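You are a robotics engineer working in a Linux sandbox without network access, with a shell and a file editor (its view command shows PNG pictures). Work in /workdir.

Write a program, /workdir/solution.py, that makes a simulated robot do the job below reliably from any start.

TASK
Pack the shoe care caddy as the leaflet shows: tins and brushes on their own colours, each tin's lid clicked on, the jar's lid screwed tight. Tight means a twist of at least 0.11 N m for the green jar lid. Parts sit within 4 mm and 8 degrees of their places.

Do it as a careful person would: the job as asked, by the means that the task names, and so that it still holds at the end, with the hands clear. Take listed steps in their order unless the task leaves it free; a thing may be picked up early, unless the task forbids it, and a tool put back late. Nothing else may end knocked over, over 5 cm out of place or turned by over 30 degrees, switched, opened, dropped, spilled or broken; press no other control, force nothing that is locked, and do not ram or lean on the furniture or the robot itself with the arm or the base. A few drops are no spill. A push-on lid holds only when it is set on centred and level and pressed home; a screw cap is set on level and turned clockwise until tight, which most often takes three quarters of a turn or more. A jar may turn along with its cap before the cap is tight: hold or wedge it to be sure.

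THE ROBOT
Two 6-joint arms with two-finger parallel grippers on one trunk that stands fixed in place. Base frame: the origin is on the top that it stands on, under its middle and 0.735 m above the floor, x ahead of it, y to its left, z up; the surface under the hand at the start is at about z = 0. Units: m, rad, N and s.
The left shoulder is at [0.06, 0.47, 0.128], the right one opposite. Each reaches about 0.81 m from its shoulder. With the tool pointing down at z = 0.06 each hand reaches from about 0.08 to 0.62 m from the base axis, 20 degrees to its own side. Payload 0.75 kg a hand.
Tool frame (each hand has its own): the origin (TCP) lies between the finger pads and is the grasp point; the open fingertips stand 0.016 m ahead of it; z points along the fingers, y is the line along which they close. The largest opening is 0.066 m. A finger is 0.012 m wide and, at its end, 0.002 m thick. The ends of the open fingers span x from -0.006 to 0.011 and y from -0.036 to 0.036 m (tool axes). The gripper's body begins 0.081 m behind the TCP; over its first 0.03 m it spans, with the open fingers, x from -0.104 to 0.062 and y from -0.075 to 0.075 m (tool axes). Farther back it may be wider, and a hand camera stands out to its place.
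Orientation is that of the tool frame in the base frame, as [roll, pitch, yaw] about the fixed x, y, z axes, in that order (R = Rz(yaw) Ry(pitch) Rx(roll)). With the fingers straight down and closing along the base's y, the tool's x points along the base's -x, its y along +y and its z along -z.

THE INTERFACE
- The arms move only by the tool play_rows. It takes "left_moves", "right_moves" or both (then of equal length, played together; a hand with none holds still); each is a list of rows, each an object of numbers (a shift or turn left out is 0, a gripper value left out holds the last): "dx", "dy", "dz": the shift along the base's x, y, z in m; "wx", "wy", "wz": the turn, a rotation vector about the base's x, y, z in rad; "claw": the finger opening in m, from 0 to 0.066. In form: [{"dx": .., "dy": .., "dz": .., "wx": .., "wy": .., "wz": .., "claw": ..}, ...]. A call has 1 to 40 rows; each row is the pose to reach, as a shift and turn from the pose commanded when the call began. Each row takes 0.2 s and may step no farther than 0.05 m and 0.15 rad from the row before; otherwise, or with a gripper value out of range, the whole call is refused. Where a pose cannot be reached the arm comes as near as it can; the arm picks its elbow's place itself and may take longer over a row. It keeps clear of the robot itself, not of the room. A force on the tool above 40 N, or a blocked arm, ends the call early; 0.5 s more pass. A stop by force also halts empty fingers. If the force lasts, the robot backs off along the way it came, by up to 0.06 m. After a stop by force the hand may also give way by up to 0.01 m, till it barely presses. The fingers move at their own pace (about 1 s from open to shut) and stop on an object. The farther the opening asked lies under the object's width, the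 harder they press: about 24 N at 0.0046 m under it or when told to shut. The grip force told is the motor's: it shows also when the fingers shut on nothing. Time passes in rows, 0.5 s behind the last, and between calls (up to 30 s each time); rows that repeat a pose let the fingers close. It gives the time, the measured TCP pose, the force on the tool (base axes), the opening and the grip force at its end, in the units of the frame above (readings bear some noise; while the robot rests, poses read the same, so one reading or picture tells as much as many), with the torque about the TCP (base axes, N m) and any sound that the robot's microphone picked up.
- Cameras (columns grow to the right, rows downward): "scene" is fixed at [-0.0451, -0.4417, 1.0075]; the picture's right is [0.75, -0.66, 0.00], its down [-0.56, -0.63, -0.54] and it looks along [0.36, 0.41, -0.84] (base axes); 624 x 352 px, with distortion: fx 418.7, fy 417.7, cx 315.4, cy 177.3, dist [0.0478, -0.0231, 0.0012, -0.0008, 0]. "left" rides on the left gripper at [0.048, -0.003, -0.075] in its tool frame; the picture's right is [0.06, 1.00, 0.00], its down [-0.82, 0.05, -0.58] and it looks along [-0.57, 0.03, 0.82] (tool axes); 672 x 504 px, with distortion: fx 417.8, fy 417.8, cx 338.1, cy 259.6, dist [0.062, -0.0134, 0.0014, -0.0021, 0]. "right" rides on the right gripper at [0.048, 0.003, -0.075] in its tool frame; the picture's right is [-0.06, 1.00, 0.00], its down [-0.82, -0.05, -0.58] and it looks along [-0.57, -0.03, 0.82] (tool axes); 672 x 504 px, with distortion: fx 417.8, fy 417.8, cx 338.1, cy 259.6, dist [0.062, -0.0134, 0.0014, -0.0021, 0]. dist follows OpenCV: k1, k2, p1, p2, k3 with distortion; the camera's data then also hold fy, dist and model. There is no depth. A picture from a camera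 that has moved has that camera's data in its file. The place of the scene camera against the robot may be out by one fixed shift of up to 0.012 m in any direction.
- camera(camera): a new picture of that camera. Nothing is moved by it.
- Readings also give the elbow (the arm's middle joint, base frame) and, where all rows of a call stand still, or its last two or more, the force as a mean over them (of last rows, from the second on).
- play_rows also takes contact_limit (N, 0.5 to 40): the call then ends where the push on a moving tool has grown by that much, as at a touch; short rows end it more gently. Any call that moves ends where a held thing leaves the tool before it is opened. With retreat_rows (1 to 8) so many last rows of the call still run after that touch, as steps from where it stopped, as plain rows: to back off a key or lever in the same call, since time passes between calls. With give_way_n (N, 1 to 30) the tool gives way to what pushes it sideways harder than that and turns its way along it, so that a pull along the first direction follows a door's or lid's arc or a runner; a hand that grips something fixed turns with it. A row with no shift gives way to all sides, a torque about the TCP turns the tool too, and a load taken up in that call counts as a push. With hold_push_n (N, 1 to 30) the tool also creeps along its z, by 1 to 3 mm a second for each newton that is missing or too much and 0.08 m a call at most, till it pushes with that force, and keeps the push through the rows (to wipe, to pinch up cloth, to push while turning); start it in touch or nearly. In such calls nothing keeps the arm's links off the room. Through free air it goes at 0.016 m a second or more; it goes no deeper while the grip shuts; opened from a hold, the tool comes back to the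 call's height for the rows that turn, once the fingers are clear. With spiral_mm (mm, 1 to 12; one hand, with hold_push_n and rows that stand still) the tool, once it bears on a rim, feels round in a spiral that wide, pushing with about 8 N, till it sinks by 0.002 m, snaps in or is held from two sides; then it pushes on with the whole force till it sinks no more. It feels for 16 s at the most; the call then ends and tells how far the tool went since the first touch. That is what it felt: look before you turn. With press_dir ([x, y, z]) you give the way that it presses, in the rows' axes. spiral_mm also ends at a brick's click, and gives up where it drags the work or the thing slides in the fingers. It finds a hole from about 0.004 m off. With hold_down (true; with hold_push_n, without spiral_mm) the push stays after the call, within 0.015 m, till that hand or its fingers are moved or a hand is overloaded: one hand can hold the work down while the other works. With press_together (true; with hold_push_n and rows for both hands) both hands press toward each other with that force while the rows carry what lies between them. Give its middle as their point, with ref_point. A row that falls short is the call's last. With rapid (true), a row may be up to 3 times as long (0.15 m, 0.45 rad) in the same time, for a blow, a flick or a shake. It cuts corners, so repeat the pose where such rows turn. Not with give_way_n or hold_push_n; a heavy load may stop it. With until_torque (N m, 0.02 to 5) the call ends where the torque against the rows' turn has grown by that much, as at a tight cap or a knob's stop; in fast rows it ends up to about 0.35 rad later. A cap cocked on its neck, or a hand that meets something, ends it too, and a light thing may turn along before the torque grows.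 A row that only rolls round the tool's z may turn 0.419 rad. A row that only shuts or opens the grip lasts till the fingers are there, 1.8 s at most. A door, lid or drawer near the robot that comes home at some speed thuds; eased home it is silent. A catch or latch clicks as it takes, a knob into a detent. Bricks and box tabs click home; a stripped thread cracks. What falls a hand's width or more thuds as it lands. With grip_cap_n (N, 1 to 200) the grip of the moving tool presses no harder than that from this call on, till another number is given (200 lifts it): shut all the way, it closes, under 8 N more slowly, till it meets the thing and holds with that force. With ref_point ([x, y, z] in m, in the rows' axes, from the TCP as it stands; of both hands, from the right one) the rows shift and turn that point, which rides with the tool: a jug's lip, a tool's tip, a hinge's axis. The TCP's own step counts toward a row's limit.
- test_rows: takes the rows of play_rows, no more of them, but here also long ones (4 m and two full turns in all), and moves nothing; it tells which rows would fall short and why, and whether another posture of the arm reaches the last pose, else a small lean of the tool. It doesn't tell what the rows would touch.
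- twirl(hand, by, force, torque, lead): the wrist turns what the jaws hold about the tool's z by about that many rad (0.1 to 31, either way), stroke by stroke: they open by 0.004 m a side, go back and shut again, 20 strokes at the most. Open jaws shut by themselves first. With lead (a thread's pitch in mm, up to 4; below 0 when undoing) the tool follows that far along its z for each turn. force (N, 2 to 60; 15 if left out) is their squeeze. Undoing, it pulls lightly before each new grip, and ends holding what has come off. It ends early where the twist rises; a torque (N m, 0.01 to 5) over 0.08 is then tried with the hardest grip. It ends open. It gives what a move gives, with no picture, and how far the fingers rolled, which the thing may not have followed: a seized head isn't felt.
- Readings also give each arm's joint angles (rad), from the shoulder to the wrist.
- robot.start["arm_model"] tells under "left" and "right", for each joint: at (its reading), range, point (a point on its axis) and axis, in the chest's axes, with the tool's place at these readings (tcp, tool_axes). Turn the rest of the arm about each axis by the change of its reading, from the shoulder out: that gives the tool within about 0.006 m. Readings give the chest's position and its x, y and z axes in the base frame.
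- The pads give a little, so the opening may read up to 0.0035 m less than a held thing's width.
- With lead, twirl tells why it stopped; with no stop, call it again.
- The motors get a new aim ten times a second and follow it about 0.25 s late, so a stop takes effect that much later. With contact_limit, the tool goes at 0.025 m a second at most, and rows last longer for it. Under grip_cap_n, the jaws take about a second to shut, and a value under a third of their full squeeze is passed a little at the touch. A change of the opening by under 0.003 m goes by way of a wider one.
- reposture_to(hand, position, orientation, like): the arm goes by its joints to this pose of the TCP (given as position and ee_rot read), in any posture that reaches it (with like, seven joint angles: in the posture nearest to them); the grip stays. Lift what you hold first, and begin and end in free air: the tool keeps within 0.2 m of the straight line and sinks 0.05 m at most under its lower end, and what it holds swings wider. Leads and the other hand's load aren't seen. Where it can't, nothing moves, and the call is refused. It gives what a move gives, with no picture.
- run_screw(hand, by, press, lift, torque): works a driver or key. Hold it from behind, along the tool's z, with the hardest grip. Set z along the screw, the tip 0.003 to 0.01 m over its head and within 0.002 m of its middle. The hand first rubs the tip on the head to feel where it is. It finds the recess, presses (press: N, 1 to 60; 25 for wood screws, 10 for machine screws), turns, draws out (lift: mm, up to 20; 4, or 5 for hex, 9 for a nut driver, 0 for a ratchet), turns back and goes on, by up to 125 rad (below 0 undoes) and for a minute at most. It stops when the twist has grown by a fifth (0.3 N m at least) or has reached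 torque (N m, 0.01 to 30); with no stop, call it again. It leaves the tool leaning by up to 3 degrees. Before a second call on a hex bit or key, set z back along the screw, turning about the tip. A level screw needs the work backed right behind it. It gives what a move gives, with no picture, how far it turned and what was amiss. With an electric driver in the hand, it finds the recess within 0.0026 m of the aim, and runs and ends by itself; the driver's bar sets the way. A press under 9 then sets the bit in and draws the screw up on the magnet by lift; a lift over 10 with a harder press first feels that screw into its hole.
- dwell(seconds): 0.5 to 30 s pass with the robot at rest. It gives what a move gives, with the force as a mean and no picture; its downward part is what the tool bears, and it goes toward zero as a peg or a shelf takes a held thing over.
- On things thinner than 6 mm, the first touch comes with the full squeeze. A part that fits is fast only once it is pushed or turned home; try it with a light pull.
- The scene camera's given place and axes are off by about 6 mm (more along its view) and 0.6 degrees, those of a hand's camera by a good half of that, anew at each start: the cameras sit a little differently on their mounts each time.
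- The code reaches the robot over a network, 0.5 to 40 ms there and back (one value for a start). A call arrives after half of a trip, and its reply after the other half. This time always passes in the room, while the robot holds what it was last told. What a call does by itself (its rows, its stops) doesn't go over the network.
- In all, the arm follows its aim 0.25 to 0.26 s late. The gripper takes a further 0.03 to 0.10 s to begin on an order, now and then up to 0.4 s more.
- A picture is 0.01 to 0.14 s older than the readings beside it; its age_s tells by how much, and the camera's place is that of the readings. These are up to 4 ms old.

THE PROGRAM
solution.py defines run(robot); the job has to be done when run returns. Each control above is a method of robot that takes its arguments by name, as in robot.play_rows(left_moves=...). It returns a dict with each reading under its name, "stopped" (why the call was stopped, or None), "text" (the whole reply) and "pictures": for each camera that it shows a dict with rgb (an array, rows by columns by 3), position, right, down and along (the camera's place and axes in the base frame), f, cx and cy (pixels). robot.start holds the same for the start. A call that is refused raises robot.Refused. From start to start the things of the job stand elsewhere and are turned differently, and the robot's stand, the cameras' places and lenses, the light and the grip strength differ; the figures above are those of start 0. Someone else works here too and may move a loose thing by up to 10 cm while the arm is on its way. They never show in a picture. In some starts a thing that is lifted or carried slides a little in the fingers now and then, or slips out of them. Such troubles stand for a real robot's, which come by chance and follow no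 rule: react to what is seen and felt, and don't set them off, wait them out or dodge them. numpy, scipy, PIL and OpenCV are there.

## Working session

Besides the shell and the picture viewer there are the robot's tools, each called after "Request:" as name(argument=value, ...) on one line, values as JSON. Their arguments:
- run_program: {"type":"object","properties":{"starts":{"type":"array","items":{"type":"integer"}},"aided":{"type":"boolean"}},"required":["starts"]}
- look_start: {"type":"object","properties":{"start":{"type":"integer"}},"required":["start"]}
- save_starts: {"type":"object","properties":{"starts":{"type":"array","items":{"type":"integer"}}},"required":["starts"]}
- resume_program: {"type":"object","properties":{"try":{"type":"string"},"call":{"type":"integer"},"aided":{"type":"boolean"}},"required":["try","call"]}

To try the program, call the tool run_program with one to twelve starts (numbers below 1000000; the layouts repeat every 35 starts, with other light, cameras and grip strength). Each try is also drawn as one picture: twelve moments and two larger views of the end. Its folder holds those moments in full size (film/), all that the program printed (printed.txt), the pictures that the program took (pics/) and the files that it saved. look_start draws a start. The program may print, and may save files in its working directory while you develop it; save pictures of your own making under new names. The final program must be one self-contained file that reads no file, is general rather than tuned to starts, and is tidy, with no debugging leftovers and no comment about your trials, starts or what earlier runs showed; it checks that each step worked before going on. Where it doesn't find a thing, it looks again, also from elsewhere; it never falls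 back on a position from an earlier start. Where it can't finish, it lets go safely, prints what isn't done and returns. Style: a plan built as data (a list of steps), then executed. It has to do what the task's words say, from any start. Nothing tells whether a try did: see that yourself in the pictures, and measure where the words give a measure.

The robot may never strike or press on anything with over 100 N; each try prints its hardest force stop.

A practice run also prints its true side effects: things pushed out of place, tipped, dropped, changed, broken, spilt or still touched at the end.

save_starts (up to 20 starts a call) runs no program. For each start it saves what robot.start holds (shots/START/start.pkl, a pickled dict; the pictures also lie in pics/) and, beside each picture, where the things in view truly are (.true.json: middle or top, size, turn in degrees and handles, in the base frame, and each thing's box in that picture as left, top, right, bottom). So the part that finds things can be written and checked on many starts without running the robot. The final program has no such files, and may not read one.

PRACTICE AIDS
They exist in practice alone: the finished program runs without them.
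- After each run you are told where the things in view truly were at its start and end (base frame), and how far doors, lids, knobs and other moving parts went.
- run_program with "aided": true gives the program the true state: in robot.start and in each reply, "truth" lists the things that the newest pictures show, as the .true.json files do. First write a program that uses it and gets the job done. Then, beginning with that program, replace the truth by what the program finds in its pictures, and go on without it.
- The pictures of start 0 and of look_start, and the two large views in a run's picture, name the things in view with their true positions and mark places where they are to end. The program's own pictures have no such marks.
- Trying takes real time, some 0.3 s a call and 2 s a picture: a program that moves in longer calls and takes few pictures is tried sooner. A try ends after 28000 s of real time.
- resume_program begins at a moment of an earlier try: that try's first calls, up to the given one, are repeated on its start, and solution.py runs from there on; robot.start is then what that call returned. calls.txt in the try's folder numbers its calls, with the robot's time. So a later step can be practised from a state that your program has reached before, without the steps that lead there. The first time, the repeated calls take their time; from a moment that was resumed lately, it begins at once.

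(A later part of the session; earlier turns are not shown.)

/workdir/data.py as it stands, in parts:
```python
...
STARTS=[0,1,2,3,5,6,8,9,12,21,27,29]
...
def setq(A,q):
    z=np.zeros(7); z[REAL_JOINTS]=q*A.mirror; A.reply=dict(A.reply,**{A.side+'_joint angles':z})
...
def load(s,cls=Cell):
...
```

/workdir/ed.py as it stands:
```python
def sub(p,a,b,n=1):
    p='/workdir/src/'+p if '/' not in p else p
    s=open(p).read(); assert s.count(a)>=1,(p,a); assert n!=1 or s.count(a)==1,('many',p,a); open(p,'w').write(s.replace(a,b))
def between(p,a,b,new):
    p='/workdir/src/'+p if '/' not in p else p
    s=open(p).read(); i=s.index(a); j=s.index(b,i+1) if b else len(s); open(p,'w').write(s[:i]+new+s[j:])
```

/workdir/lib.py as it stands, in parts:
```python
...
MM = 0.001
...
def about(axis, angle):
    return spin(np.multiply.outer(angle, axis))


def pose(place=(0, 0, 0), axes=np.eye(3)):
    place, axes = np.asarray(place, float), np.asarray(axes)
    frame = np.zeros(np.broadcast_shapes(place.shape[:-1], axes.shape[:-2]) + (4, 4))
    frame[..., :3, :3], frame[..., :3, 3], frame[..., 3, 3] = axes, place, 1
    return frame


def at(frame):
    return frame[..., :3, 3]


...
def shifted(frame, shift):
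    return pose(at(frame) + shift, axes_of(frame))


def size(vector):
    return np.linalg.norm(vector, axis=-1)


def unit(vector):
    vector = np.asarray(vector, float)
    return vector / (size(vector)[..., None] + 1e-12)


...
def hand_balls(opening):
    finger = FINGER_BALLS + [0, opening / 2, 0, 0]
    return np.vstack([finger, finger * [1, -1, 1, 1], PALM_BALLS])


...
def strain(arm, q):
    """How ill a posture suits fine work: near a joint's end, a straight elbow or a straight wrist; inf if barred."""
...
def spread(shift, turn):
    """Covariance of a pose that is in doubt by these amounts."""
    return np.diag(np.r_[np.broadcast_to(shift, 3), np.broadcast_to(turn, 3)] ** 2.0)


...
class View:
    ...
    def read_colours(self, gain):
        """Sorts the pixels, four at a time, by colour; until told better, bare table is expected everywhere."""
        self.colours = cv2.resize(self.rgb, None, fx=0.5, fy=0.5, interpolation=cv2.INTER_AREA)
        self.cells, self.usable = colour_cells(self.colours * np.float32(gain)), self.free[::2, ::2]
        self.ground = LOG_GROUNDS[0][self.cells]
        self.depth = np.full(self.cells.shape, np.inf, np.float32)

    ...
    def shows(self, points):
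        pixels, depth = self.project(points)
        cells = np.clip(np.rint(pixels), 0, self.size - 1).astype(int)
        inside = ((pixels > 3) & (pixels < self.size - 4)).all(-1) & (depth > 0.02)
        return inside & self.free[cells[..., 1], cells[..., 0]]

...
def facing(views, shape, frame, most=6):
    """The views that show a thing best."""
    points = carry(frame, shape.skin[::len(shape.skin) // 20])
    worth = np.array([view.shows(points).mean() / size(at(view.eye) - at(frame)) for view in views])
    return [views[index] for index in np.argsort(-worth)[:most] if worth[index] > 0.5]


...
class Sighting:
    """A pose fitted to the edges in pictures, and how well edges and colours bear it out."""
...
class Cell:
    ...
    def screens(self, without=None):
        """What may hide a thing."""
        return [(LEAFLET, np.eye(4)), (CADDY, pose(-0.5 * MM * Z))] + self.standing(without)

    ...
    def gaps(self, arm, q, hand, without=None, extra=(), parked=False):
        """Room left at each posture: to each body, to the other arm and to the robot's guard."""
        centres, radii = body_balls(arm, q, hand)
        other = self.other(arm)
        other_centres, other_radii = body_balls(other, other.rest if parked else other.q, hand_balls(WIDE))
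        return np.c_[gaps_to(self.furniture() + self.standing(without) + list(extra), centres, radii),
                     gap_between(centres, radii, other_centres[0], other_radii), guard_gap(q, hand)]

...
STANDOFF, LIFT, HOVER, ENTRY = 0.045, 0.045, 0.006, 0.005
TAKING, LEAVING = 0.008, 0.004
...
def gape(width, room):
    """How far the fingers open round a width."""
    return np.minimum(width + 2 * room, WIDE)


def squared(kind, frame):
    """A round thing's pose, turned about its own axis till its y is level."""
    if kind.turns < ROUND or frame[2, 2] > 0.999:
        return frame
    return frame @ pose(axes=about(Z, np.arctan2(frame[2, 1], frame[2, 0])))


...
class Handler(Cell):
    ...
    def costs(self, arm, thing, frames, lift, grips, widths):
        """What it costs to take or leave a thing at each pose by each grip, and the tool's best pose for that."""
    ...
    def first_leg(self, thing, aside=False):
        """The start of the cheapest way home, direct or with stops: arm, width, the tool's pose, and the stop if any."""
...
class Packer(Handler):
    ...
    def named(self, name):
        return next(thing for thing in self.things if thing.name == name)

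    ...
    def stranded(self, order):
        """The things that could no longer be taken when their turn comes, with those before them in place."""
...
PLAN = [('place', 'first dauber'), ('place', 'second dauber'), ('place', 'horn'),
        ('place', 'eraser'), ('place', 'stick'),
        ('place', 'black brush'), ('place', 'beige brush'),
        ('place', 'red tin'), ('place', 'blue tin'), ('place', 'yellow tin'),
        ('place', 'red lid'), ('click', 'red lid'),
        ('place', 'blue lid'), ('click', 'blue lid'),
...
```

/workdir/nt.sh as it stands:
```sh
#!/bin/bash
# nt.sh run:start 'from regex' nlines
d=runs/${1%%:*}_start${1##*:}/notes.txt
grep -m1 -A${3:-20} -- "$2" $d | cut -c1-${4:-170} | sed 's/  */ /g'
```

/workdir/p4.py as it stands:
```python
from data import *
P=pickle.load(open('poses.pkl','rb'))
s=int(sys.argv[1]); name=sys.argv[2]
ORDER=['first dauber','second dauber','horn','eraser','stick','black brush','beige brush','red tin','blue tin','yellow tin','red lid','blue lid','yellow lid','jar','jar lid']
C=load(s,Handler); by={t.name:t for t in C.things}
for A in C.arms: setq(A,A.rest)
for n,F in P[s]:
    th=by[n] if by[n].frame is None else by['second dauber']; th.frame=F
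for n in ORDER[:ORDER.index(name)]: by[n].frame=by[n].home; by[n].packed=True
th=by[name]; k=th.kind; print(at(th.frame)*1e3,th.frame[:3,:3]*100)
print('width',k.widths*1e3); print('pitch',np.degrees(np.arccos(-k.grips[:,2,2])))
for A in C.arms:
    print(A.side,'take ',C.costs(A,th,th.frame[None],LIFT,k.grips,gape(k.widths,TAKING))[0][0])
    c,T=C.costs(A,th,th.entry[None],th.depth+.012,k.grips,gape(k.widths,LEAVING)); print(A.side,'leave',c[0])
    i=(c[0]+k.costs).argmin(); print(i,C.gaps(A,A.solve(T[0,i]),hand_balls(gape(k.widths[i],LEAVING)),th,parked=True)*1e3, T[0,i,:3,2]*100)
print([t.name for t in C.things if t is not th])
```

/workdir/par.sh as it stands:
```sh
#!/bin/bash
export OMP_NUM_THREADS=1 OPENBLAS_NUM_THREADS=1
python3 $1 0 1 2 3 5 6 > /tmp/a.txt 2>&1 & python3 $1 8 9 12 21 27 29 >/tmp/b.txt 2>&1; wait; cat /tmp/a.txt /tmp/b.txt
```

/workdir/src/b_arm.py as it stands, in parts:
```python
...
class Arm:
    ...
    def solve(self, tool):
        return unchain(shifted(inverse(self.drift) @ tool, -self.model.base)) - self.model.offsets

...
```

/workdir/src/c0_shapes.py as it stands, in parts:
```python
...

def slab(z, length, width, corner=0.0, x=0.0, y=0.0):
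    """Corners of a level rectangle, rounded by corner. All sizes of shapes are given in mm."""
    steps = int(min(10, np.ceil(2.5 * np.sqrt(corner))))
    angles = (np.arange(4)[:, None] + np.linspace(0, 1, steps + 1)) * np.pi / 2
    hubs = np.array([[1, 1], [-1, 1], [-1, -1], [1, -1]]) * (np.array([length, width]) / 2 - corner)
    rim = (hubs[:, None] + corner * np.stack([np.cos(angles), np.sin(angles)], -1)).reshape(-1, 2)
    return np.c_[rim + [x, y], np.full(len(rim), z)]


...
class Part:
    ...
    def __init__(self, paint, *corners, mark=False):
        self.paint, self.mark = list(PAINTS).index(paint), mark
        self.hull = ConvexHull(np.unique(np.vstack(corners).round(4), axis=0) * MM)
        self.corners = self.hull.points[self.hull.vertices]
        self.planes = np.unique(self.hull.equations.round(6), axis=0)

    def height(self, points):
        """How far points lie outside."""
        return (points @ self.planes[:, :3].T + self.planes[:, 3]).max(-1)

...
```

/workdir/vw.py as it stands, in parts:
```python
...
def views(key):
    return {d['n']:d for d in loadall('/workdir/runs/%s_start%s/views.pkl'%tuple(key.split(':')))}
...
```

```bash
cd /workdir && cat > e1.py <<'E'
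from ed import *
sub('c0_shapes.py','''        self.planes = np.unique(self.hull.equations.round(6), axis=0)
''','''        self.planes = np.unique(self.hull.equations.round(6), axis=0)
        self.walls = np.unique(np.vstack([self.planes, np.c_[BEVELS, -(self.corners @ BEVELS.T).max(0)].round(6)]), axis=0)
''')
sub('c0_shapes.py',"return (points @ self.planes[:, :3].T + self.planes[:, 3]).max(-1)","return (points @ self.walls[:, :3].T + self.walls[:, 3]).max(-1)")
sub('c0_shapes.py',"def slab(z,","BEVELS = unit(np.delete(np.mgrid[-1:2, -1:2, -1:2].reshape(3, -1).T, 13, 0))\n\n\ndef slab(z,")
E
python3 e1.py; ./build.sh dev0.py; OMP_NUM_THREADS=1 python3 p4.py 3 horn | head -12;  ./par.sh p1.py
```

```text
[  86.3 -343.1    9.6] [[-26.4  96.3   5.4]
 [-96.4 -26.6   2.4]
 [  3.7  -4.6  99.8]]
width [38. 38. 38. 38. 38. 38. 38. 38. 38. 38. 38. 38. 38. 38. 38. 38. 38. 38. 38. 38. 38. 38. 38. 38. 38. 38.  6.  6.  6.  6.  6.  6.  6.  6.  6.  6.  6.  6.  6.  6.  6.  6.  6.  6.  6.  6.  6.  6.  6.
  6.  6.  6.]
pitch [90. 75. 60. 45. 30. 15.  0. 15. 30. 45. 60. 75. 90. 90. 75. 60. 45. 30. 15.  0. 15. 30. 45. 60. 75. 90. 90. 75. 60. 45. 30. 15.  0. 15. 30. 45. 60. 75. 90. 90. 75. 60. 45. 30. 15.  0. 15. 30. 45.
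 60. 75. 90.]
left take  [inf inf inf inf inf inf inf inf inf inf inf inf inf inf inf inf inf inf inf inf inf inf inf inf inf inf inf inf inf inf inf inf inf inf inf inf inf inf inf inf inf inf inf inf inf inf inf inf inf
 inf inf inf]
left leave [3.3 2.3 1.5 0.8 0.3 0.1 inf inf inf inf inf inf inf inf inf inf inf inf inf inf 0.1 0.3 0.8 1.5 inf inf inf inf inf inf inf inf inf 0.1 0.3 inf inf inf inf inf inf inf 0.8 0.3 0.1 inf inf inf inf
 inf inf inf]
20 [[30.  30.  30.  30.  30.  30.  30.  30.  30.  14.2 30.  30.  30.  30.  30.  30.  30.  30.  30.  30.  30.  30.  30.  30. ]] [ 25.9  -0.  -96.6]
0 5s  | second r1.6(45>45) | horn r5.5(45>45) | eraser r4.2(45>45) | black brush r2.3(1>0) l0.9(0>8) | beige brush NONE
1 8s  | first l3.4(4>4) l1.8(41>45) | second r0.9(0>0) l0.0(0>0) | horn r5.4(44>45) | eraser r3.7(50>30) | black brush r2.3(1>0) l0.9(0>8)
2 6s  | second r1.4(15>15) l0.0(0>0) | horn r5.4(44>45) | eraser r2.0(15>15) | stick r1.9(44>45) | black brush r2.5(14>0) l0.9(0>8)
3 7s  | first r0.9(0>0) l0.0(0>0) | second r0.9(1>0) l0.0(0>0) | horn NONE | eraser r2.1(15>15) | black brush r2.4(8>0) l0.9(0>8)
5 6s  | first r2.0(47>45) | second r1.1(1>0) l0.2(0>0) | eraser r2.0(14>15) | black brush r1.3(15>17) | jar lid l1.3(29>30)
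6 10s  | first r0.9(1>0) l0.0(0>0) | second r1.1(0>0) l0.0(0>0) | eraser r1.9(0>0) | stick r3.5(0>0) r1.7(45>45) | yellow lid l1.6(22>30) | jar lid l1.2(30>30)
8 7s  | first r0.9(1>0) l0.0(0>0) | second r0.9(1>0) l0.0(0>0) | horn r5.4(45>45) | eraser r2.1(15>15) | black brush r2.3(2>0) l0.9(0>8) | beige brush r1.6(12>15)
9 9s  | first r0.9(0>0) l0.0(0>0) | second r1.8(42>45) | horn r5.4(45>45) | eraser r6.7(0>0) r4.1(45>45) | black brush r2.4(9>0) l0.9(0>8) | yellow lid l2.0(2>0)
12 9s  | first r0.9(1>0) l0.0(0>0) | second r0.9(0>0) l0.0(0>0) | horn r5.4(43>45) | eraser r4.4(44>45) | black brush r2.4(8>0) l0.9(0>8) | red lid l2.0(0>0) | jar NONE
21 7s  | first r2.4(27>60) | second r0.9(0>0) l0.0(0>0) | horn r5.4(44>45) | eraser r2.1(15>15) | black brush r2.4(4>0) l0.9(0>8) | jar NONE
27 12s  | first r3.6(4>4) l1.9(41>45) | second r1.6(45>45) | horn r5.4(44>45) | eraser r2.0(14>15) | stick r2.8(32>60) | black brush r2.3(3>0) l0.9(0>8) | blue tin l1.4(15>15) | yellow lid l2.0(1>0)
29 10s  | first l3.8(3>4) l1.8(41>45) | second r0.9(0>0) l0.0(0>0) | horn r1.3(29>30) | eraser r2.0(0>0) | stick r3.7(15>0) r1.7(45>45) | black brush r1.7(14>17)
```

```bash
cd /workdir && python3 - <<'E'
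import json,collections
T=json.load(open('truth_all.json'))
print(type(T), list(T)[:3] if isinstance(T,dict) else len(T))
k=list(T)[0]; print(str(T[k])[:500])
E
```

```text
<class 'dict'> ['0', '1', '2']
[{'name': 'red wax tin', 'centre': [0.45, 0.497, 0.016], 'size': [0.05, 0.05, 0.022], 'yaw': -112.0, 'tilt': 12, 'foot_top_z': [-0.002, 0.033]}, {'name': 'blue wax tin', 'centre': [0.387, 0.264, 0.019], 'size': [0.05, 0.05, 0.022], 'yaw': -90.0, 'tilt': 0, 'foot_top_z': [0.008, 0.03]}, {'name': 'yellow wax tin', 'centre': [0.384, 0.364, 0.019], 'size': [0.05, 0.05, 0.022], 'yaw': -170.0, 'tilt': 0, 'foot_top_z': [0.008, 0.03]}, {'name': 'shoe cream jar', 'centre': [0.264, 0.267, 0.033], 'size': 
```

```bash
cd /workdir && OMP_NUM_THREADS=1 python3 p4.py 2 horn | tr -d '\n' | sed 's/  */ /g; s/\(left\|right\|width\|pitch\)/\n\1/g' | sed 's/inf/-/g' | cut -c1-400
```

```text
[ 94.2 -339.8 14.7] [[ -1.1 99.8 -5.8] [-100. -1.2 -1.2] [ -1.2 5.8 99.8]]
width [38. 38. 38. 38. 38. 38. 38. 38. 38. 38. 38. 38. 38. 38. 38. 38. 38. 38. 38. 38. 38. 38. 38. 38. 38. 38. 6. 6. 6. 6. 6. 6. 6. 6. 6. 6. 6. 6. 6. 6. 6. 6. 6. 6. 6. 6. 6. 6. 6. 6. 6. 6.]
pitch [90. 75. 60. 45. 30. 15. 0. 15. 30. 45. 60. 75. 90. 90. 75. 60. 45. 30. 15. 0. 15. 30. 45. 60. 75. 90. 90. 75. 60. 45. 30. 15. 0. 15. 30. 45. 60. 75. 90. 90. 75. 60. 45. 30. 15. 0. 15. 30. 45. 60. 75. 90.]
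left take [- - - - - - - - - - - - - - - - - - - - - - - - - - - - - - - - - - - - - - - - - - - - - - - - - - - -]
left leave [3.3 2.3 1.5 0.8 0.3 0.2 - - - - - - - - - - - - - - 0.1 0.3 0.8 1.5 - - - - - - - - - 0.1 0.3 - - - - - - - 0.8 0.3 0.1 - - - - - - -]20 [[30. 30. 30. 30. 30. 30. 30. 30. 30. 14.2 30. 30. 30. 30. 30. 30. 30. 30. 30. 30. 30. 30. 30. 30. ]] [ 25.9 -0. -96.6]
right take [- - - - 0.2 0. 0. 0.1 0.4 1.3 2.4 - - - 3.1 2.1 1.2 0.4 0.1 0. 0. 0.2 - - - - - - 1.3 0.7 0.3 0.1 0. 0.1 0.4 0.8 1.5 2.2 - - 2.2 1.5 0.8 0.4 0.1 0. 0.1 0.3 0.7 1.4 - -]
right leave [3.2 2.2 1.4 1. - - - - - - - - - - - - - - - - - - 0.9 1.4 - - - 2.4 1.5 0.7 1. - - - - - - - - - - - - - - - - 0.7 0.7 1.5 - -]22 [[30. 30. 30. 30. 30. 30. 30. 30. 30. 13.8 30. 30. 30. 30. 30. 30. 30. 30. 30. 30. 30. 30. 30. 30. ]] [ 70.7 -0. -70.7]['block', 'first dauber', 'second dauber', 'eraser', 'stick', 'black brush', 'beige brush', 'jar', 'jar lid', 'red tin', 'red lid', 'blue
```

```bash
cd /workdir && python3 - <<'E'
import json,collections
T=json.load(open('truth_all.json'))
D=collections.defaultdict(list)
for s,L in T.items():
    for t in L:
        if t['tilt']>8 or t['name'] in('pocket horn',): D[t['name']].append('%s:%d'%(s,t['tilt'])+('@%d,%d,%d/%d'%(*[c*1e3 for c in t['centre']],t['yaw']) if t['name']=='pocket horn' else ''))
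for k,v in D.items(): print(k,' '.join(v))
E
```

```text
red wax tin 0:12 3:12 11:16 14:19 18:17 35:12 38:12
beige travel brush 0:81 1:10 8:9 28:10 34:9 35:81 36:10
pocket horn 0:2@449,-299,72/-90 1:2@449,-299,72/-90 2:2@449,-299,72/-90 3:2@449,-299,72/-90 4:2@449,-299,72/-90 5:2@449,-349,72/-90 6:2@399,-349,72/-90 7:2@449,-299,72/-90 8:2@449,-299,72/-90 9:2@449,-299,72/-90 10:2@399,-349,72/-90 11:2@449,-299,72/-90 12:2@449,-299,72/-90 13:2@449,-299,72/-90 14:2@449,-299,72/-90 15:2@399,-349,72/-90 16:2@449,-299,72/-90 17:2@399,-349,72/-90 18:2@399,-349,72/-90 19:2@449,-299,72/-90 20:2@449,-299,72/-90 21:2@449,-299,72/-90 22:2@399,-349,72/-90 23:2@449,-299,72/-90 24:2@449,-299,72/-90 25:2@449,-299,72/-90 27:2@449,-299,72/-90 28:2@449,-299,72/-90 29:2@399,-299,72/-90 30:2@449,-299,72/-90 31:2@399,-349,72/-90 32:2@399,-349,72/-90 33:2@449,-299,72/-90 34:2@449,-299,72/-90 35:2@449,-299,72/-90 36:2@449,-299,72/-90 37:2@449,-299,72/-90 38:2@449,-299,72/-90 39:2@449,-299,72/-90
suede eraser 0:90 1:95 7:90 9:90 12:90 14:90 16:90 19:90 31:98 32:90 35:90 36:95
yellow wax lid 0:15 2:15 3:15 6:14 10:12 17:12 20:17 21:13 24:13 25:11 28:14 30:11 32:13 33:12 34:11 35:15 37:15 38:15
shoe cream jar 1:12 7:12 11:14 26:16 30:10 32:11 36:12
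dauber brush 1:86 5:91 9:86 18:86 21:86 27:86 29:86 36:86
green jar lid 1:16 8:21 10:12 11:15 23:12 28:20 36:16
proofing stick 2:90 6:90 16:90 24:90 26:90 27:90 29:90 32:90 37:90
red wax lid 2:16 3:14 8:15 10:11 17:10 19:14 20:9 22:15 25:11 27:17 29:13 31:15 37:16 38:14
yellow wax tin 3:13 6:14 9:13 12:20 13:12 18:17 21:13 22:11 23:12 24:13 27:10 31:20 38:13
blue wax tin 5:18 7:16 10:12 14:12 23:14 26:13 30:13
blue wax lid 5:17 8:15 12:13 13:16 21:14 22:9 23:16 27:12 29:12 33:13 34:11
black travel brush 14:13 22:14 26:9 33:11
```

```bash
cd /workdir && cat >> p4.py <<'E'
if len(sys.argv)>3:
  A=C.arms[1]
  for i in map(int,sys.argv[3:]):
    T=th.frame@k.grips[i]; q=A.solve(np.array([T,shifted(T,LIFT*Z),T@pose(-STANDOFF*Z)]))
    print(i,T[:3,2]*100,T[:3,0]*100,'\n',q*100,strain(A,q),C.gaps(A,q,hand_balls(gape(k.widths[i],TAKING)),th,parked=True).min(0)*1e3)
  print(A.limits*100)
E
OMP_NUM_THREADS=1 python3 p4.py 2 horn 3 22 | tail -16
```

```text
22 [[30.  30.  30.  30.  30.  30.  30.  30.  30.  13.8 30.  30.  30.  30.  30.  30.  30.  30.  30.  30.  30.  30.  30.  30. ]] [ 70.7  -0.  -70.7]
['block', 'first dauber', 'second dauber', 'eraser', 'stick', 'black brush', 'beige brush', 'jar', 'jar lid', 'red tin', 'red lid', 'blue tin', 'blue lid', 'yellow tin', 'yellow lid']
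3 [-66.5   1.7 -74.7] [ 74.7  -0.  -66.5] 
 [[  28.1   76.5   91.6   32.8  214.  -270.3]
 [  28.1   75.5   78.4   35.7  227.7 -265.5]
 [  26.5   99.5   36.6   39.8  245.2 -260.1]] [0.7 inf inf] [30. 30. 30. 30. 30. 30. 30. 30. 30. 30. 30. 30. 30. 30. 30. 30. 30. 30. 30. 30. 30. 30. 30. 30.]
22 [-66.5   1.7 -74.7] [-74.7   0.   66.5] 
 [[ 27.9  78.9  88.6  32.8 214.8  43.8]
 [ 27.9  78.1  75.1  35.7 228.6  48.6]
 [  nan   nan   nan   nan   nan   nan]] [0.8 inf inf] [30. 30. 30. 30. 30. 30. 30. 30. 30. 30. 30. 30. 30. 30. 30. 30. 30. 30. 30. 30. 30. 30. 30. nan]
[[-305.4  305.4]
 [-181.5  122.2]
 [   3.5  310.7]
 [-305.4  305.4]
 [-183.3  219.9]
 [-305.4  305.4]]
```

```bash
cd /workdir && python3 - <<'E'
import json,collections
T=json.load(open('truth_all.json'))
for s in ('2','6'):
  for t in T[s]:
    if any(w in t['name'] for w in ('horn','block','caddy','leaf','daub','mat')): print({k:v for k,v in t.items()})
E
ls v | head -80; ls pics | head
```

```text
{'name': 'dauber brush', 'centre': [0.511, 0.149, 0.06], 'size': [0.026, 0.026, 0.104], 'yaw': -81.0, 'tilt': 0, 'foot_top_z': [0.008, 0.112]}
{'name': 'dauber brush', 'centre': [0.501, -0.032, 0.06], 'size': [0.026, 0.026, 0.104], 'yaw': -107.0, 'tilt': 0, 'foot_top_z': [0.008, 0.112]}
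{'name': 'pocket horn', 'centre': [0.449, -0.299, 0.072], 'size': [0.038, 0.008, 0.12], 'yaw': -90.0, 'tilt': 2, 'foot_top_z': [0.012, 0.132], 'box': [574, 138, 689, 197]}
{'name': 'drying block', 'centre': [0.452, -0.243, 0.023], 'size': [0.165, 0.045, 0.03], 'yaw': -90.0, 'tilt': 0, 'foot_top_z': [0.008, 0.038], 'box': [534, 101, 690, 177]}
{'name': 'dauber brush', 'centre': [0.468, -0.284, 0.06], 'size': [0.026, 0.026, 0.104], 'yaw': 35.0, 'tilt': 0, 'foot_top_z': [0.008, 0.112], 'box': [574, 130, 689, 220]}
{'name': 'dauber brush', 'centre': [0.18, -0.435, 0.06], 'size': [0.026, 0.026, 0.104], 'yaw': -52.0, 'tilt': 0, 'foot_top_z': [0.008, 0.112]}
{'name': 'pocket horn', 'centre': [0.399, -0.349, 0.072], 'size': [0.038, 0.008, 0.12], 'yaw': -90.0, 'tilt': 2, 'foot_top_z': [0.012, 0.132], 'box': [508, 51, 637, 95]}
{'name': 'drying block', 'centre': [0.402, -0.293, 0.023], 'size': [0.165, 0.045, 0.03], 'yaw': -90.0, 'tilt': 0, 'foot_top_z': [0.008, 0.038], 'box': [471, -2, 692, 100]}
a.png
beige.png
black.png
hull.npy
lay.png
s0.png
```

```bash
cd /workdir && grep -n -A4 "^HORN" bak/c6a/d_models.py; grep -n "'horn'" bak/*/d_models.py | cut -c1-160; ls runs/00*/ | head -60 | tr '\n' ' '; grep -il "leaf" *.py | tr '\n' ' '
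```

```text
bak/c5a/d_models.py:141:              Thing('horn', HORN, (75, 8, 22), 54, 90), Thing('eraser', ERASER, (75, -60, 22), 54, 90),
bak/c7a/d_models.py:135:              Thing('horn', HORN, (75, 8, 22), 54, 90), Thing('eraser', ERASER, (75, -60, 22), 54, 90),
bak/src_c4a/d_models.py:123:              Thing('horn', HORN, (75, 8, 20), 54, 90), Thing('eraser', ERASER, (75, -60, 24), 54, 90),
bak/src_c4b/d_models.py:123:              Thing('horn', HORN, (75, 8, 20), 54, 90), Thing('eraser', ERASER, (75, -60, 24), 54, 90),
runs/002_start1/: pics  runs/004_start0/: calls.txt film film.png pics printed.txt solution.py  runs/005_start1/: calls.txt film film.png log.pkl pics printed.txt solution.py  runs/006_start10/: calls.txt film film.png log.pkl pics printed.txt solution.py  runs/006_start3/: calls.txt film film.png log.pkl pics printed.txt solution.py  runs/006_start4/: calls.txt film film.png log.pkl pics printed.txt solution.py  runs/006_start5/: calls.txt film film.png log.pkl pics printed.txt solution.py  runs/007_start4/: calls.txt film film.png b1.py data.py h2.py lib.py p2.py solution.py t_brush.py vw.py grep: bak/c6a/d_models.py: No such file or directory
```

```bash
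cd /workdir && grep -A3 "^HORN" bak/c5a/d_models.py bak/src_c4a/d_models.py | cut -c1-200; cat > lf.py <<'E'
from data import *
# rectify the leaflet from the survey views
best=[]
for s in STARTS:
    C=load(s)
    for V in C.views:
        pts=np.array([[0.284-0.097*(1-h),y,0.266*h] for y in(-.2,0,.2) for h in (0,.5,1)])
        best.append((V.shows(pts).sum(),s,V))
    if s>3: break
best.sort(key=lambda b:-b[0]); print([(b[0],b[1]) for b in best[:8]])
E
python3 lf.py; ls shots | head -5; ls shots/0 shots/0/pics; ls start0/pics; ls runs/002_start1/pics runs/004_start0/pics
```

```text
bak/c5a/d_models.py:HORN = Kind(Shape(Part('orange', trough(0, 10.7), trough(54.7, 12.2)),
bak/c5a/d_models.py-                  Part('orange', trough(46.7, 11.8, 0.15), *(trough(z, half) for z, half in
bak/c5a/d_models.py-                       ((72.5, 16.6), (88.9, 19.4), (107.4, 18.1), (116.9, 13.1), (120, 5.4))))),
bak/c5a/d_models.py-            1, [UPRIGHT, about(X, 89 * DEG), about(X, -92 * DEG)], [(100, Y, 7, 0), (70, Y, 6, 0.1), (92, X, 39, 0.3)])
--
bak/src_c4a/d_models.py:HORN = Kind(Shape(Part('orange', slab(0, 23, 4), slab(85, 38, 4), slab(110, 32, 4), slab(120, 12, 4))),
bak/src_c4a/d_models.py-            2, [UPRIGHT, ON_SIDE], [(100, Y, 4, 0)])
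bak/src_c4a/d_models.py-BLOCK = Kind(Shape(Part('beech', slab(0, 45, 165), slab(30, 45, 165)), mark('hole', disc(30, 14.3, y=55)),
bak/src_c4a/d_models.py-                   mark('hole', disc(30, 14.3)), mark('hole', slab(30, 7.4, 24.8, y=-55)), spacing=5 * MM),
[(np.int64(4), 0), (np.int64(4), 0), (np.int64(4), 0), (np.int64(4), 0), (np.int64(4), 0), (np.int64(4), 1), (np.int64(4), 1), (np.int64(4), 1)]
0
1
10
11
12
shots/0:
pics
start.pkl

shots/0/pics:
000_left.json
000_left.png
000_left.true.json
000_right.json
000_right.png
000_right.true.json
000_scene.json
000_scene.png
000_scene.true.json
000_left.json
000_left.png
000_right.json
000_right.png
000_scene.json
000_scene.png
runs/002_start1/pics:
000_left.json
000_left.png
000_right.json
000_right.png
000_scene.json
000_scene.png

runs/004_start0/pics:
000_left.json
000_left.png
000_right.json
000_right.png
000_scene.json
000_scene.png
002_left.json
002_left.png
004_left.json
004_left.png
006_left.json
006_left.png
009_left.json
009_left.png
011_left.json
011_left.png
013_left.json
013_left.png
015_left.json
015_left.png
018_left.json
018_left.png
019_scene.json
019_scene.png
```

```bash
cd /workdir && python3 - <<'E'
import cv2,glob,numpy as np
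fs=sorted(glob.glob('runs/004_start0/pics/0*_left.png'))[1:]
ims=[cv2.resize(cv2.imread(f),(336,252))[::-1,::-1] for f in fs]
cv2.imwrite('v/a.png',np.vstack([np.hstack(ims[:4]),np.hstack(ims[4:8])])); print(fs)
E
```

```text
['runs/004_start0/pics/002_left.png', 'runs/004_start0/pics/004_left.png', 'runs/004_start0/pics/006_left.png', 'runs/004_start0/pics/009_left.png', 'runs/004_start0/pics/011_left.png', 'runs/004_start0/pics/013_left.png', 'runs/004_start0/pics/015_left.png', 'runs/004_start0/pics/018_left.png']
```

View /workdir/v/a.png

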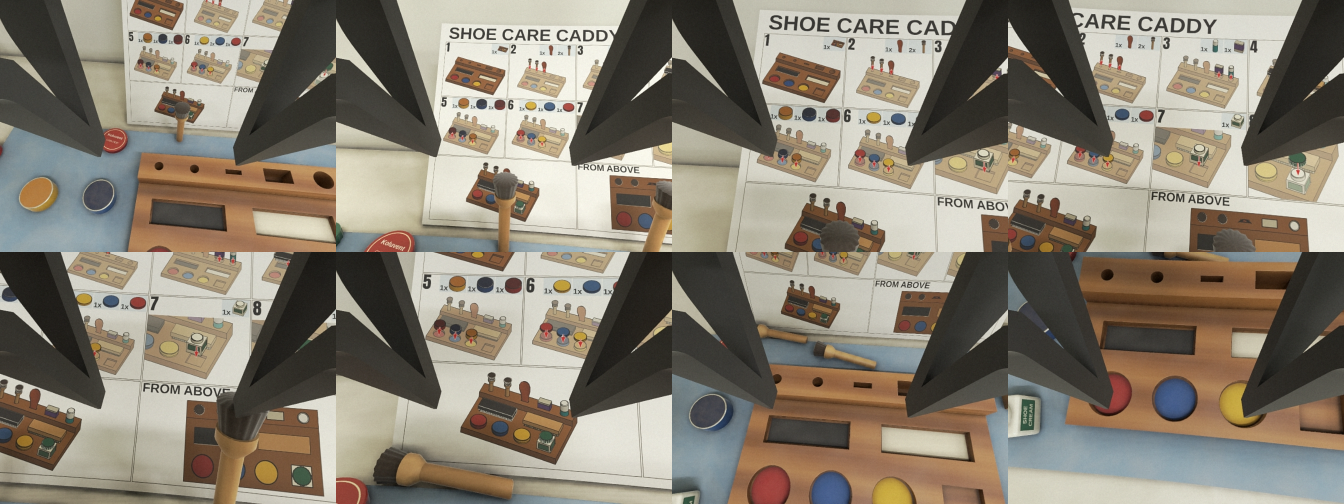

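```bash
cd /workdir && python3 - <<'E'
import cv2,glob,numpy as np
a=cv2.imread('runs/004_start0/pics/009_left.png')[::-1,::-1][400:504,290:560]
b=cv2.imread('runs/004_start0/pics/013_left.png')[::-1,::-1][215:319,240:510]
c=cv2.imread('runs/004_start0/pics/011_left.png')[::-1,::-1][270:374,360:630]
d=cv2.imread('runs/004_start0/pics/006_left.png')[::-1,::-1][80:184,350:620]
z=[cv2.resize(x,None,fx=3,fy=3,interpolation=cv2.INTER_CUBIC) for x in (a,b,c,d)]
cv2.imwrite('v/a.png',np.vstack([np.hstack(z[:2]),np.hstack(z[2:])]))
E
```

```text
(no output)
```

View /workdir/v/a.png

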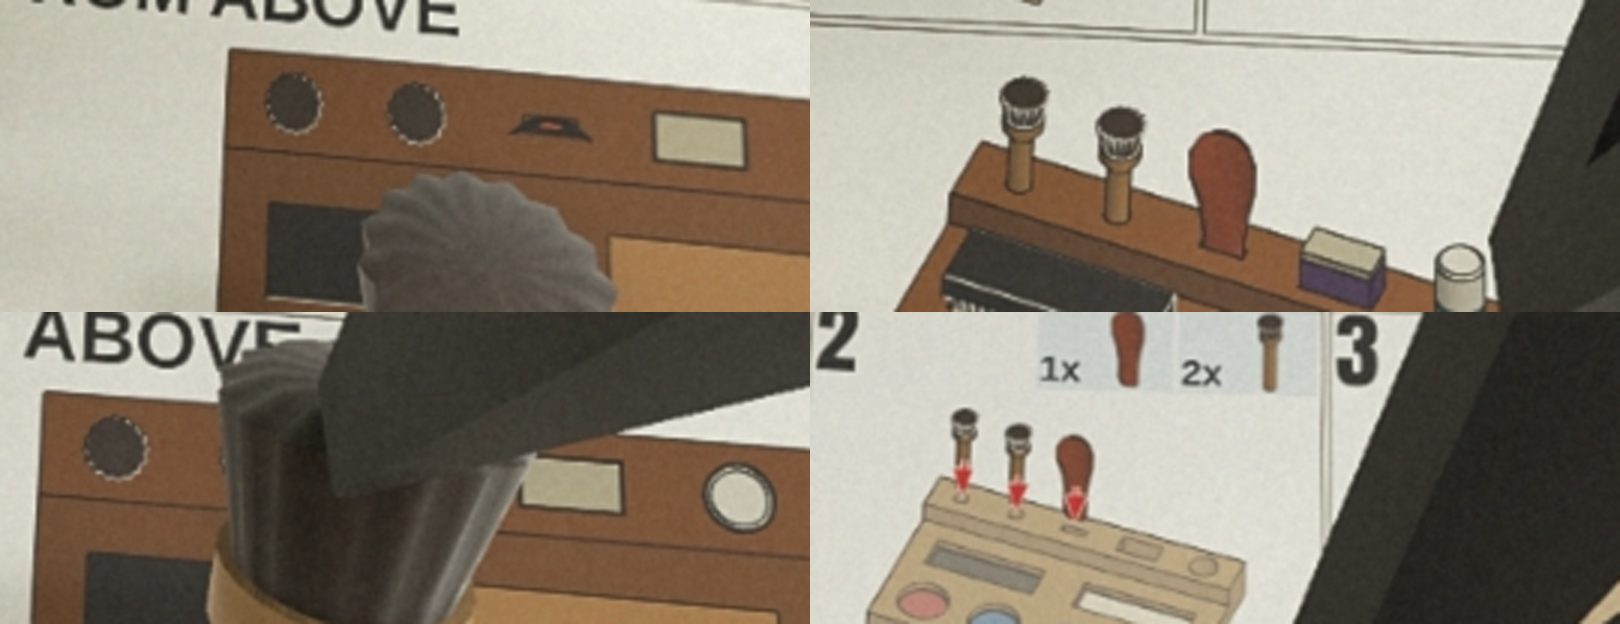

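```bash
cd /workdir && cat vw.py; cat > h3.py <<'E'
from vw import *
for s in (36,40,42,46,47,51,54,59,62):
    V=views('019:%d'%s)
    n=min(n for n,d in V.items() if d['name']=='horn' and d['tag']=='refit'); print(s,n,V[n]['frame'][:3,1]*100, V[n]['tool'][:3,2]*100)
E
python3 h3.py
```

```text
from lib import *
import pickle,sys,glob
from tools import sheet
np.set_printoptions(linewidth=200,suppress=True,precision=1)
def loadall(p):
    f=open(p,'rb'); out=[]
    while True:
        try: out.append(pickle.load(f))
        except (EOFError,pickle.UnpicklingError): return out
def views(key):
    return {d['n']:d for d in loadall('/workdir/runs/%s_start%s/views.pkl'%tuple(key.split(':')))}
def mk(d,colours=False):
    V=View.__new__(View); V.rgb=cv2.imdecode(np.frombuffer(d['png'],np.uint8),1); V.size=np.array(V.rgb.shape[1::-1]); V.focus,V.centre,V.eye=d['focus'],d['centre'],d['eye']
    V.free=np.unpackbits(d['free'])[:V.size.prod()].reshape(V.rgb.shape[:2]).astype(bool); V.d=d
    if colours:
        V.read_colours(d['gain'])
        for S in (TABLE,WALLS,LEAFLET,CADDY): V.expect(S,np.eye(4))
    return V
def zoom(V,shape,frame,out=420,draw=True,others=(),margin=14):
    px=V.project(carry(frame,shape.corners))[0]; lo,hi=px.min(0).clip(0,V.size),px.max(0).clip(0,V.size); c=(lo+hi)/2; k=out/((hi-lo).max()+2*margin)
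    M=np.array([[-k,0,out/2+k*c[0]],[0,-k,out/2+k*c[1]]]); im=cv2.warpAffine(np.ascontiguousarray(V.rgb[...,::-1]),M,(out,out),flags=cv2.INTER_CUBIC)
    im=(255*(im/255.)**.75).astype(np.uint8)
    if draw:
        for u in V.contour(shape,frame,others)[1]: cv2.circle(im,tuple(np.rint((M@np.r_[u,1])*8).astype(int).tolist()),8,(0,255,0),-1,cv2.LINE_AA,3)
    return im
if __name__=='__main__':
    D=views(sys.argv[1]); o=dict(a.split('=') for a in sys.argv[2:] if '=' in a); ns=[int(a) for a in sys.argv[2:] if '=' not in a]; by={t.name:t for t in parts_list()}
    sheet([zoom(mk(D[n]),by[D[n]['name']].shape,D[n]['frame'],int(o.get('out',420)),int(o.get('draw',1))) for n in ns],'v/a.png',int(o.get('cols',4)),labels=ns)
36 22 [-99.9  -0.3  -3.7] [  1.6  69.4 -72. ]
40 20 [-99.9   3.1  -4. ] [ -0.3  28.3 -95.9]
42 21 [-99.9   2.4  -2.6] [  1.   69.9 -71.5]
46 20 [-99.9   0.1  -3.4] [  2.1  69.7 -71.7]
47 21 [-99.9  -2.5  -3. ] [  0.4  69.3 -72.1]
51 23 [-99.9  -1.2  -3.5] [  0.4  68.9 -72.4]
54 25 [-99.9  -1.5  -3.4] [  0.5  69.5 -71.9]
59 27 [-100.    -0.7   -0. ] [  2.8  69.4 -72. ]
62 24 [-99.9   0.7  -3.1] [  1.4  69.1 -72.3]
```

```bash
cd /workdir && cat f11.py; grep -l "poses.pkl" *.py
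```

```text
from data import *
import time
for s in map(int,sys.argv[1:]):
    C=load(s); t0=time.time(); txt=''
    for A in C.arms:
        own=[V for V in C.views if V.side==A.side]; A.gain=matched_gain(own)
        for V in own:
            V.read_colours(A.gain)
            for b in C.furniture(): V.expect(*b)
    for least,count in((1.05,3),(.9,4),(.75,6)): d=C.recognise(C.views,least,count)
    for th in C.things:
        if th.frame is None: continue
        m=carry(th.frame,th.shape.middle[None])[0]; t=min([t for t in C.truth if t['name']==TN[th.name]],key=lambda t:size(m-t['c'])); e=size(m-t['c'])*1e3; tl=np.arccos(th.frame[2,2].clip(-1,1))/DEG
        if e>2.5 or abs(tl-t['tilt'])>4: txt+=' | %s e%.0f tilt %.0f/%d'%(th.name,e,tl,t['tilt'])
    print(s,'time %.0f'%(time.time()-t0),'missing',[t.name for t in C.missing()],['%.2f'%g.merit for g in d],txt,flush=True)
f10.py
f3.py
f4.py
f8.py
f9.py
p1.py
p2.py
p3.py
p4.py
```

```bash
cd /workdir && cat >> f11.py <<'E'
    pickle.dump([(t.name if 'dauber' not in t.name else 'first dauber',t.frame) for t in C.things if t.frame is not None],open('/tmp/poses%d.pkl'%s,'wb'))
    h=C.things[3]
    if h.frame is not None:
        F=h.frame; h.frame=None
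        for A in C.arms:
          for V in C.views:
            V.read_colours(V.arm.gain if hasattr(V,'arm') else [a for a in C.arms if a.side==V.side][0].gain)
        vs=facing(C.views,h.shape,F); out=[]
        for G in (F,F@pose(axes=about(Z,np.pi))):
            g=Sighting(vs,h.shape,G,spread(3*MM,.06),C.screens()); out.append('%.0f sh %.2f'%(g.frame[0,1],g.share))
        print('   horn',out)
E
./par.sh f11.py
```

```text
0 time 15 missing [] [] 
   horn ['-1 sh 0.82', '1 sh 0.39']
1 time 20 missing ['jar'] ['0.31'] 
   horn ['-1 sh 0.81', '1 sh 0.40']
2 time 15 missing [] [] 
   horn ['-1 sh 0.85', '1 sh 0.38']
3 time 17 missing [] [] 
   horn ['-1 sh 0.80', '1 sh 0.46']
5 time 19 missing [] [] 
   horn ['-1 sh 0.83', '1 sh 0.40']
6 time 17 missing [] [] 
   horn ['-1 sh 0.85', '1 sh 0.42']
8 time 14 missing [] []  | jar lid e3 tilt 22/21 | blue tin e3 tilt 0/0 | blue lid e3 tilt 11/15
   horn ['-1 sh 0.84', '1 sh 0.35']
9 time 19 missing [] []  | black brush e4 tilt 0/0
   horn ['-1 sh 0.88', '1 sh 0.43']
12 time 17 missing [] [] 
   horn ['-1 sh 0.84', '1 sh 0.35']
21 time 17 missing [] [] 
   horn ['-1 sh 0.90', '1 sh 0.44']
27 time 15 missing [] [] 
   horn ['-1 sh 0.87', '1 sh 0.38']
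29 time 13 missing [] [] 
   horn ['-1 sh 0.81', '1 sh 0.39']
```

```bash
cd /workdir && python3 - <<'E'
import pickle
P=pickle.load(open('poses.pkl','rb'))
for s in P:
    N=pickle.load(open('/tmp/poses%d.pkl'%s,'rb')); names={n for n,F in N}
    P[s]=N+[(n,F) for n,F in P[s] if n not in names and n!='second dauber']
pickle.dump(P,open('poses.pkl','wb'))
E
./par.sh p1.py
```

```text
0 5s  | second r1.5(45>45) | horn r2.4(48>45) | eraser r4.1(45>45) | black brush r2.3(0>0) l0.9(0>8) | beige brush NONE
1 10s  | first l3.4(4>4) l1.8(41>45) | second r0.9(0>0) l0.0(0>0) | horn r2.3(47>45) | eraser r5.8(4>0) l4.1(45>45) | black brush r2.3(0>0) l0.9(0>8)
2 7s  | second r1.5(15>15) l0.0(0>0) | horn r2.2(47>45) | eraser r2.0(15>15) | stick r1.9(45>45) | black brush r2.4(8>0) l0.9(0>8) | yellow lid l1.3(13>15)
3 7s  | first r0.9(0>0) l0.0(0>0) | second r0.9(0>0) l0.0(0>0) | horn r2.5(47>45) | eraser r2.1(15>15) | black brush r2.4(7>0) l0.9(0>8)
5 6s  | first r0.9(0>0) l0.0(0>0) | second r2.1(48>45) | eraser r2.0(15>15) | black brush r1.3(15>17)
6 10s  | first r0.9(0>0) l0.0(0>0) | second r1.1(0>0) l0.0(0>0) | eraser r1.9(0>0) | stick r3.4(15>0) r1.7(45>45) | yellow lid l1.6(21>30) | jar lid l1.3(30>30)
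8 7s  | first r0.9(0>0) l0.0(0>0) | second r0.9(0>0) l0.0(0>0) | horn r2.2(47>45) | eraser r2.1(15>15) | black brush r2.3(0>0) l0.9(0>8) | beige brush r2.7(24>30) r0.7(0>3)
9 8s  | first r2.3(26>60) | second r0.9(0>0) l0.0(0>0) | horn r2.4(48>45) | eraser r6.8(0>0) r4.1(45>45) | black brush r2.3(0>0) l0.9(0>8)
12 8s  | first r0.9(0>0) l0.0(0>0) | second r0.9(0>0) l0.0(0>0) | horn r2.2(47>45) | eraser r4.5(45>45) | black brush r2.4(6>0) l0.9(0>8) | jar NONE
21 7s  | first r2.3(26>60) | second r0.9(0>0) l0.0(0>0) | horn r2.1(47>45) | eraser r2.1(15>15) | black brush r2.3(0>0) l0.9(0>8) | jar NONE
27 10s  | first r3.6(4>4) l1.9(41>45) | second r1.6(45>45) | horn r2.2(47>45) | eraser r2.0(15>15) | stick r2.8(30>60) | black brush r2.3(0>0) l0.9(0>8)
29 8s  | first l3.7(3>4) l1.8(41>45) | second r0.9(0>0) l0.0(0>0) | horn r1.4(33>30) | eraser r2.0(0>0) | stick r3.8(15>0) r1.7(45>45) | black brush r1.7(15>17)
```

```bash
cd /workdir && cat > p5.py <<'E'
from data import *
lib.note=lambda *a:None
P=pickle.load(open('poses.pkl','rb'))
for s in map(int,sys.argv[1:]):
    C=load(s,Packer); by={t.name:t for t in C.things}
    for A in C.arms: setq(A,A.rest)
    for n,F in P[s]:
        th=by[n] if by[n].frame is None else by['second dauber']; th.frame=squared(th.kind,F)
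    order=[C.named(n) for a,n in PLAN if a=='place']
    j=by['jar']; print(s,[t.name for t in C.stranded(order)],at(j.frame)*1e3,j.frame[:3,0]*100,j.frame[:3,2]*100,C.first_leg(j) is None,C.first_leg(j,True) is None)
    for A in C.arms: print(C.costs(A,j,j.frame[None],LIFT,j.kind.grips,gape(j.kind.widths,TAKING))[0])
    print([(t.name,at(t.frame)*1e3) for t in C.things if t.frame is not None and t is not j and size(at(t.frame)-at(j.frame))<.12])
E
OMP_NUM_THREADS=1 python3 p5.py 12 21; ./nt.sh 019:47 "found" 18
```

```text
12 [] [143.  -62.8   8.2] [55.7 83.1  0.1] [ -0.1  -0.1 100. ] True True
[[inf inf inf inf inf inf inf inf inf inf inf inf inf]]
[[inf inf inf inf inf inf inf inf inf inf inf inf inf]]
[]
21 ['jar'] [149.1  76.1   8. ] [-15.7  98.8  -0.1] [  0.    0.1 100. ] False False
[[inf inf inf inf 0.4 0.4 0.1 0.1 0.8 inf inf inf inf]]
[[inf inf inf inf inf inf inf inf inf inf inf inf inf]]
[]
 57 167 found; cpu 22.56
 57 167 block [ 94.2 -285.6 7.9] err [ 0.2 -0.5 -0.1] tilt 0/0
 57 167 first dauber [ -48.7 -240.7 8.1] err [-163.8 186.3 0.1] tilt 0/0
 57 167 second dauber [ 115.2 -427.4 8. ] err [ 0.1 -0.4 0. ] tilt 0/0
 57 167 horn [ 94.6 -340.9 12. ] err [ 0.4 -0.2 -0.1] tilt 2/2
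 57 167 eraser [-173.5 -363.6 10.2] err [0. 0.2 0.2] tilt 90/90
 57 167 stick [ 60. -431.3 7.7] err [ 0. -0.4 -0.3] tilt 0/0
 57 167 black brush [ -64.1 -456.1 5.4] err [ 1.6 -0.8 -1. ] tilt 12/6
 57 167 beige brush [ 27.2 -263. 7.8] err [ 0.2 0. -0.2] tilt 0/0
 57 167 jar [143. -62.9 8.2] err [ 0. 0.1 -0.3] tilt 0/0
 57 167 jar lid [156.3 383.2 8.1] err [-1.7 -0.8 0.1] tilt 0/0
 57 167 red tin [ 7.4 526.5 0. ] err [-0.6 -0.5 0. ] tilt 0/0
 57 167 red lid [ 73.8 385.6 8. ] err [-0.1 -0.4 0. ] tilt 0/0
 57 167 blue tin [ 97.9 220.4 7.8] err [-1.1 1.4 -0.2] tilt 0/0
 57 167 blue lid [-158.8 285.7 7.2] err [ 1.2 -0.3 1.1] tilt 12/13
 57 167 yellow tin [-150.2 117.3 8.1] err [0.1 0.2 0.5] tilt 20/20
 57 167 yellow lid [-30.4 384.6 8.1] err [-0.4 -0.4 0.1] tilt 0/0
 57 167 STEP place first dauber
 57 167 LEG first dauber right 1.30 from [ -48.7 -240.7 8.1] z [ 0.3 0. -100. ] to [-180. -60. 0.]
```

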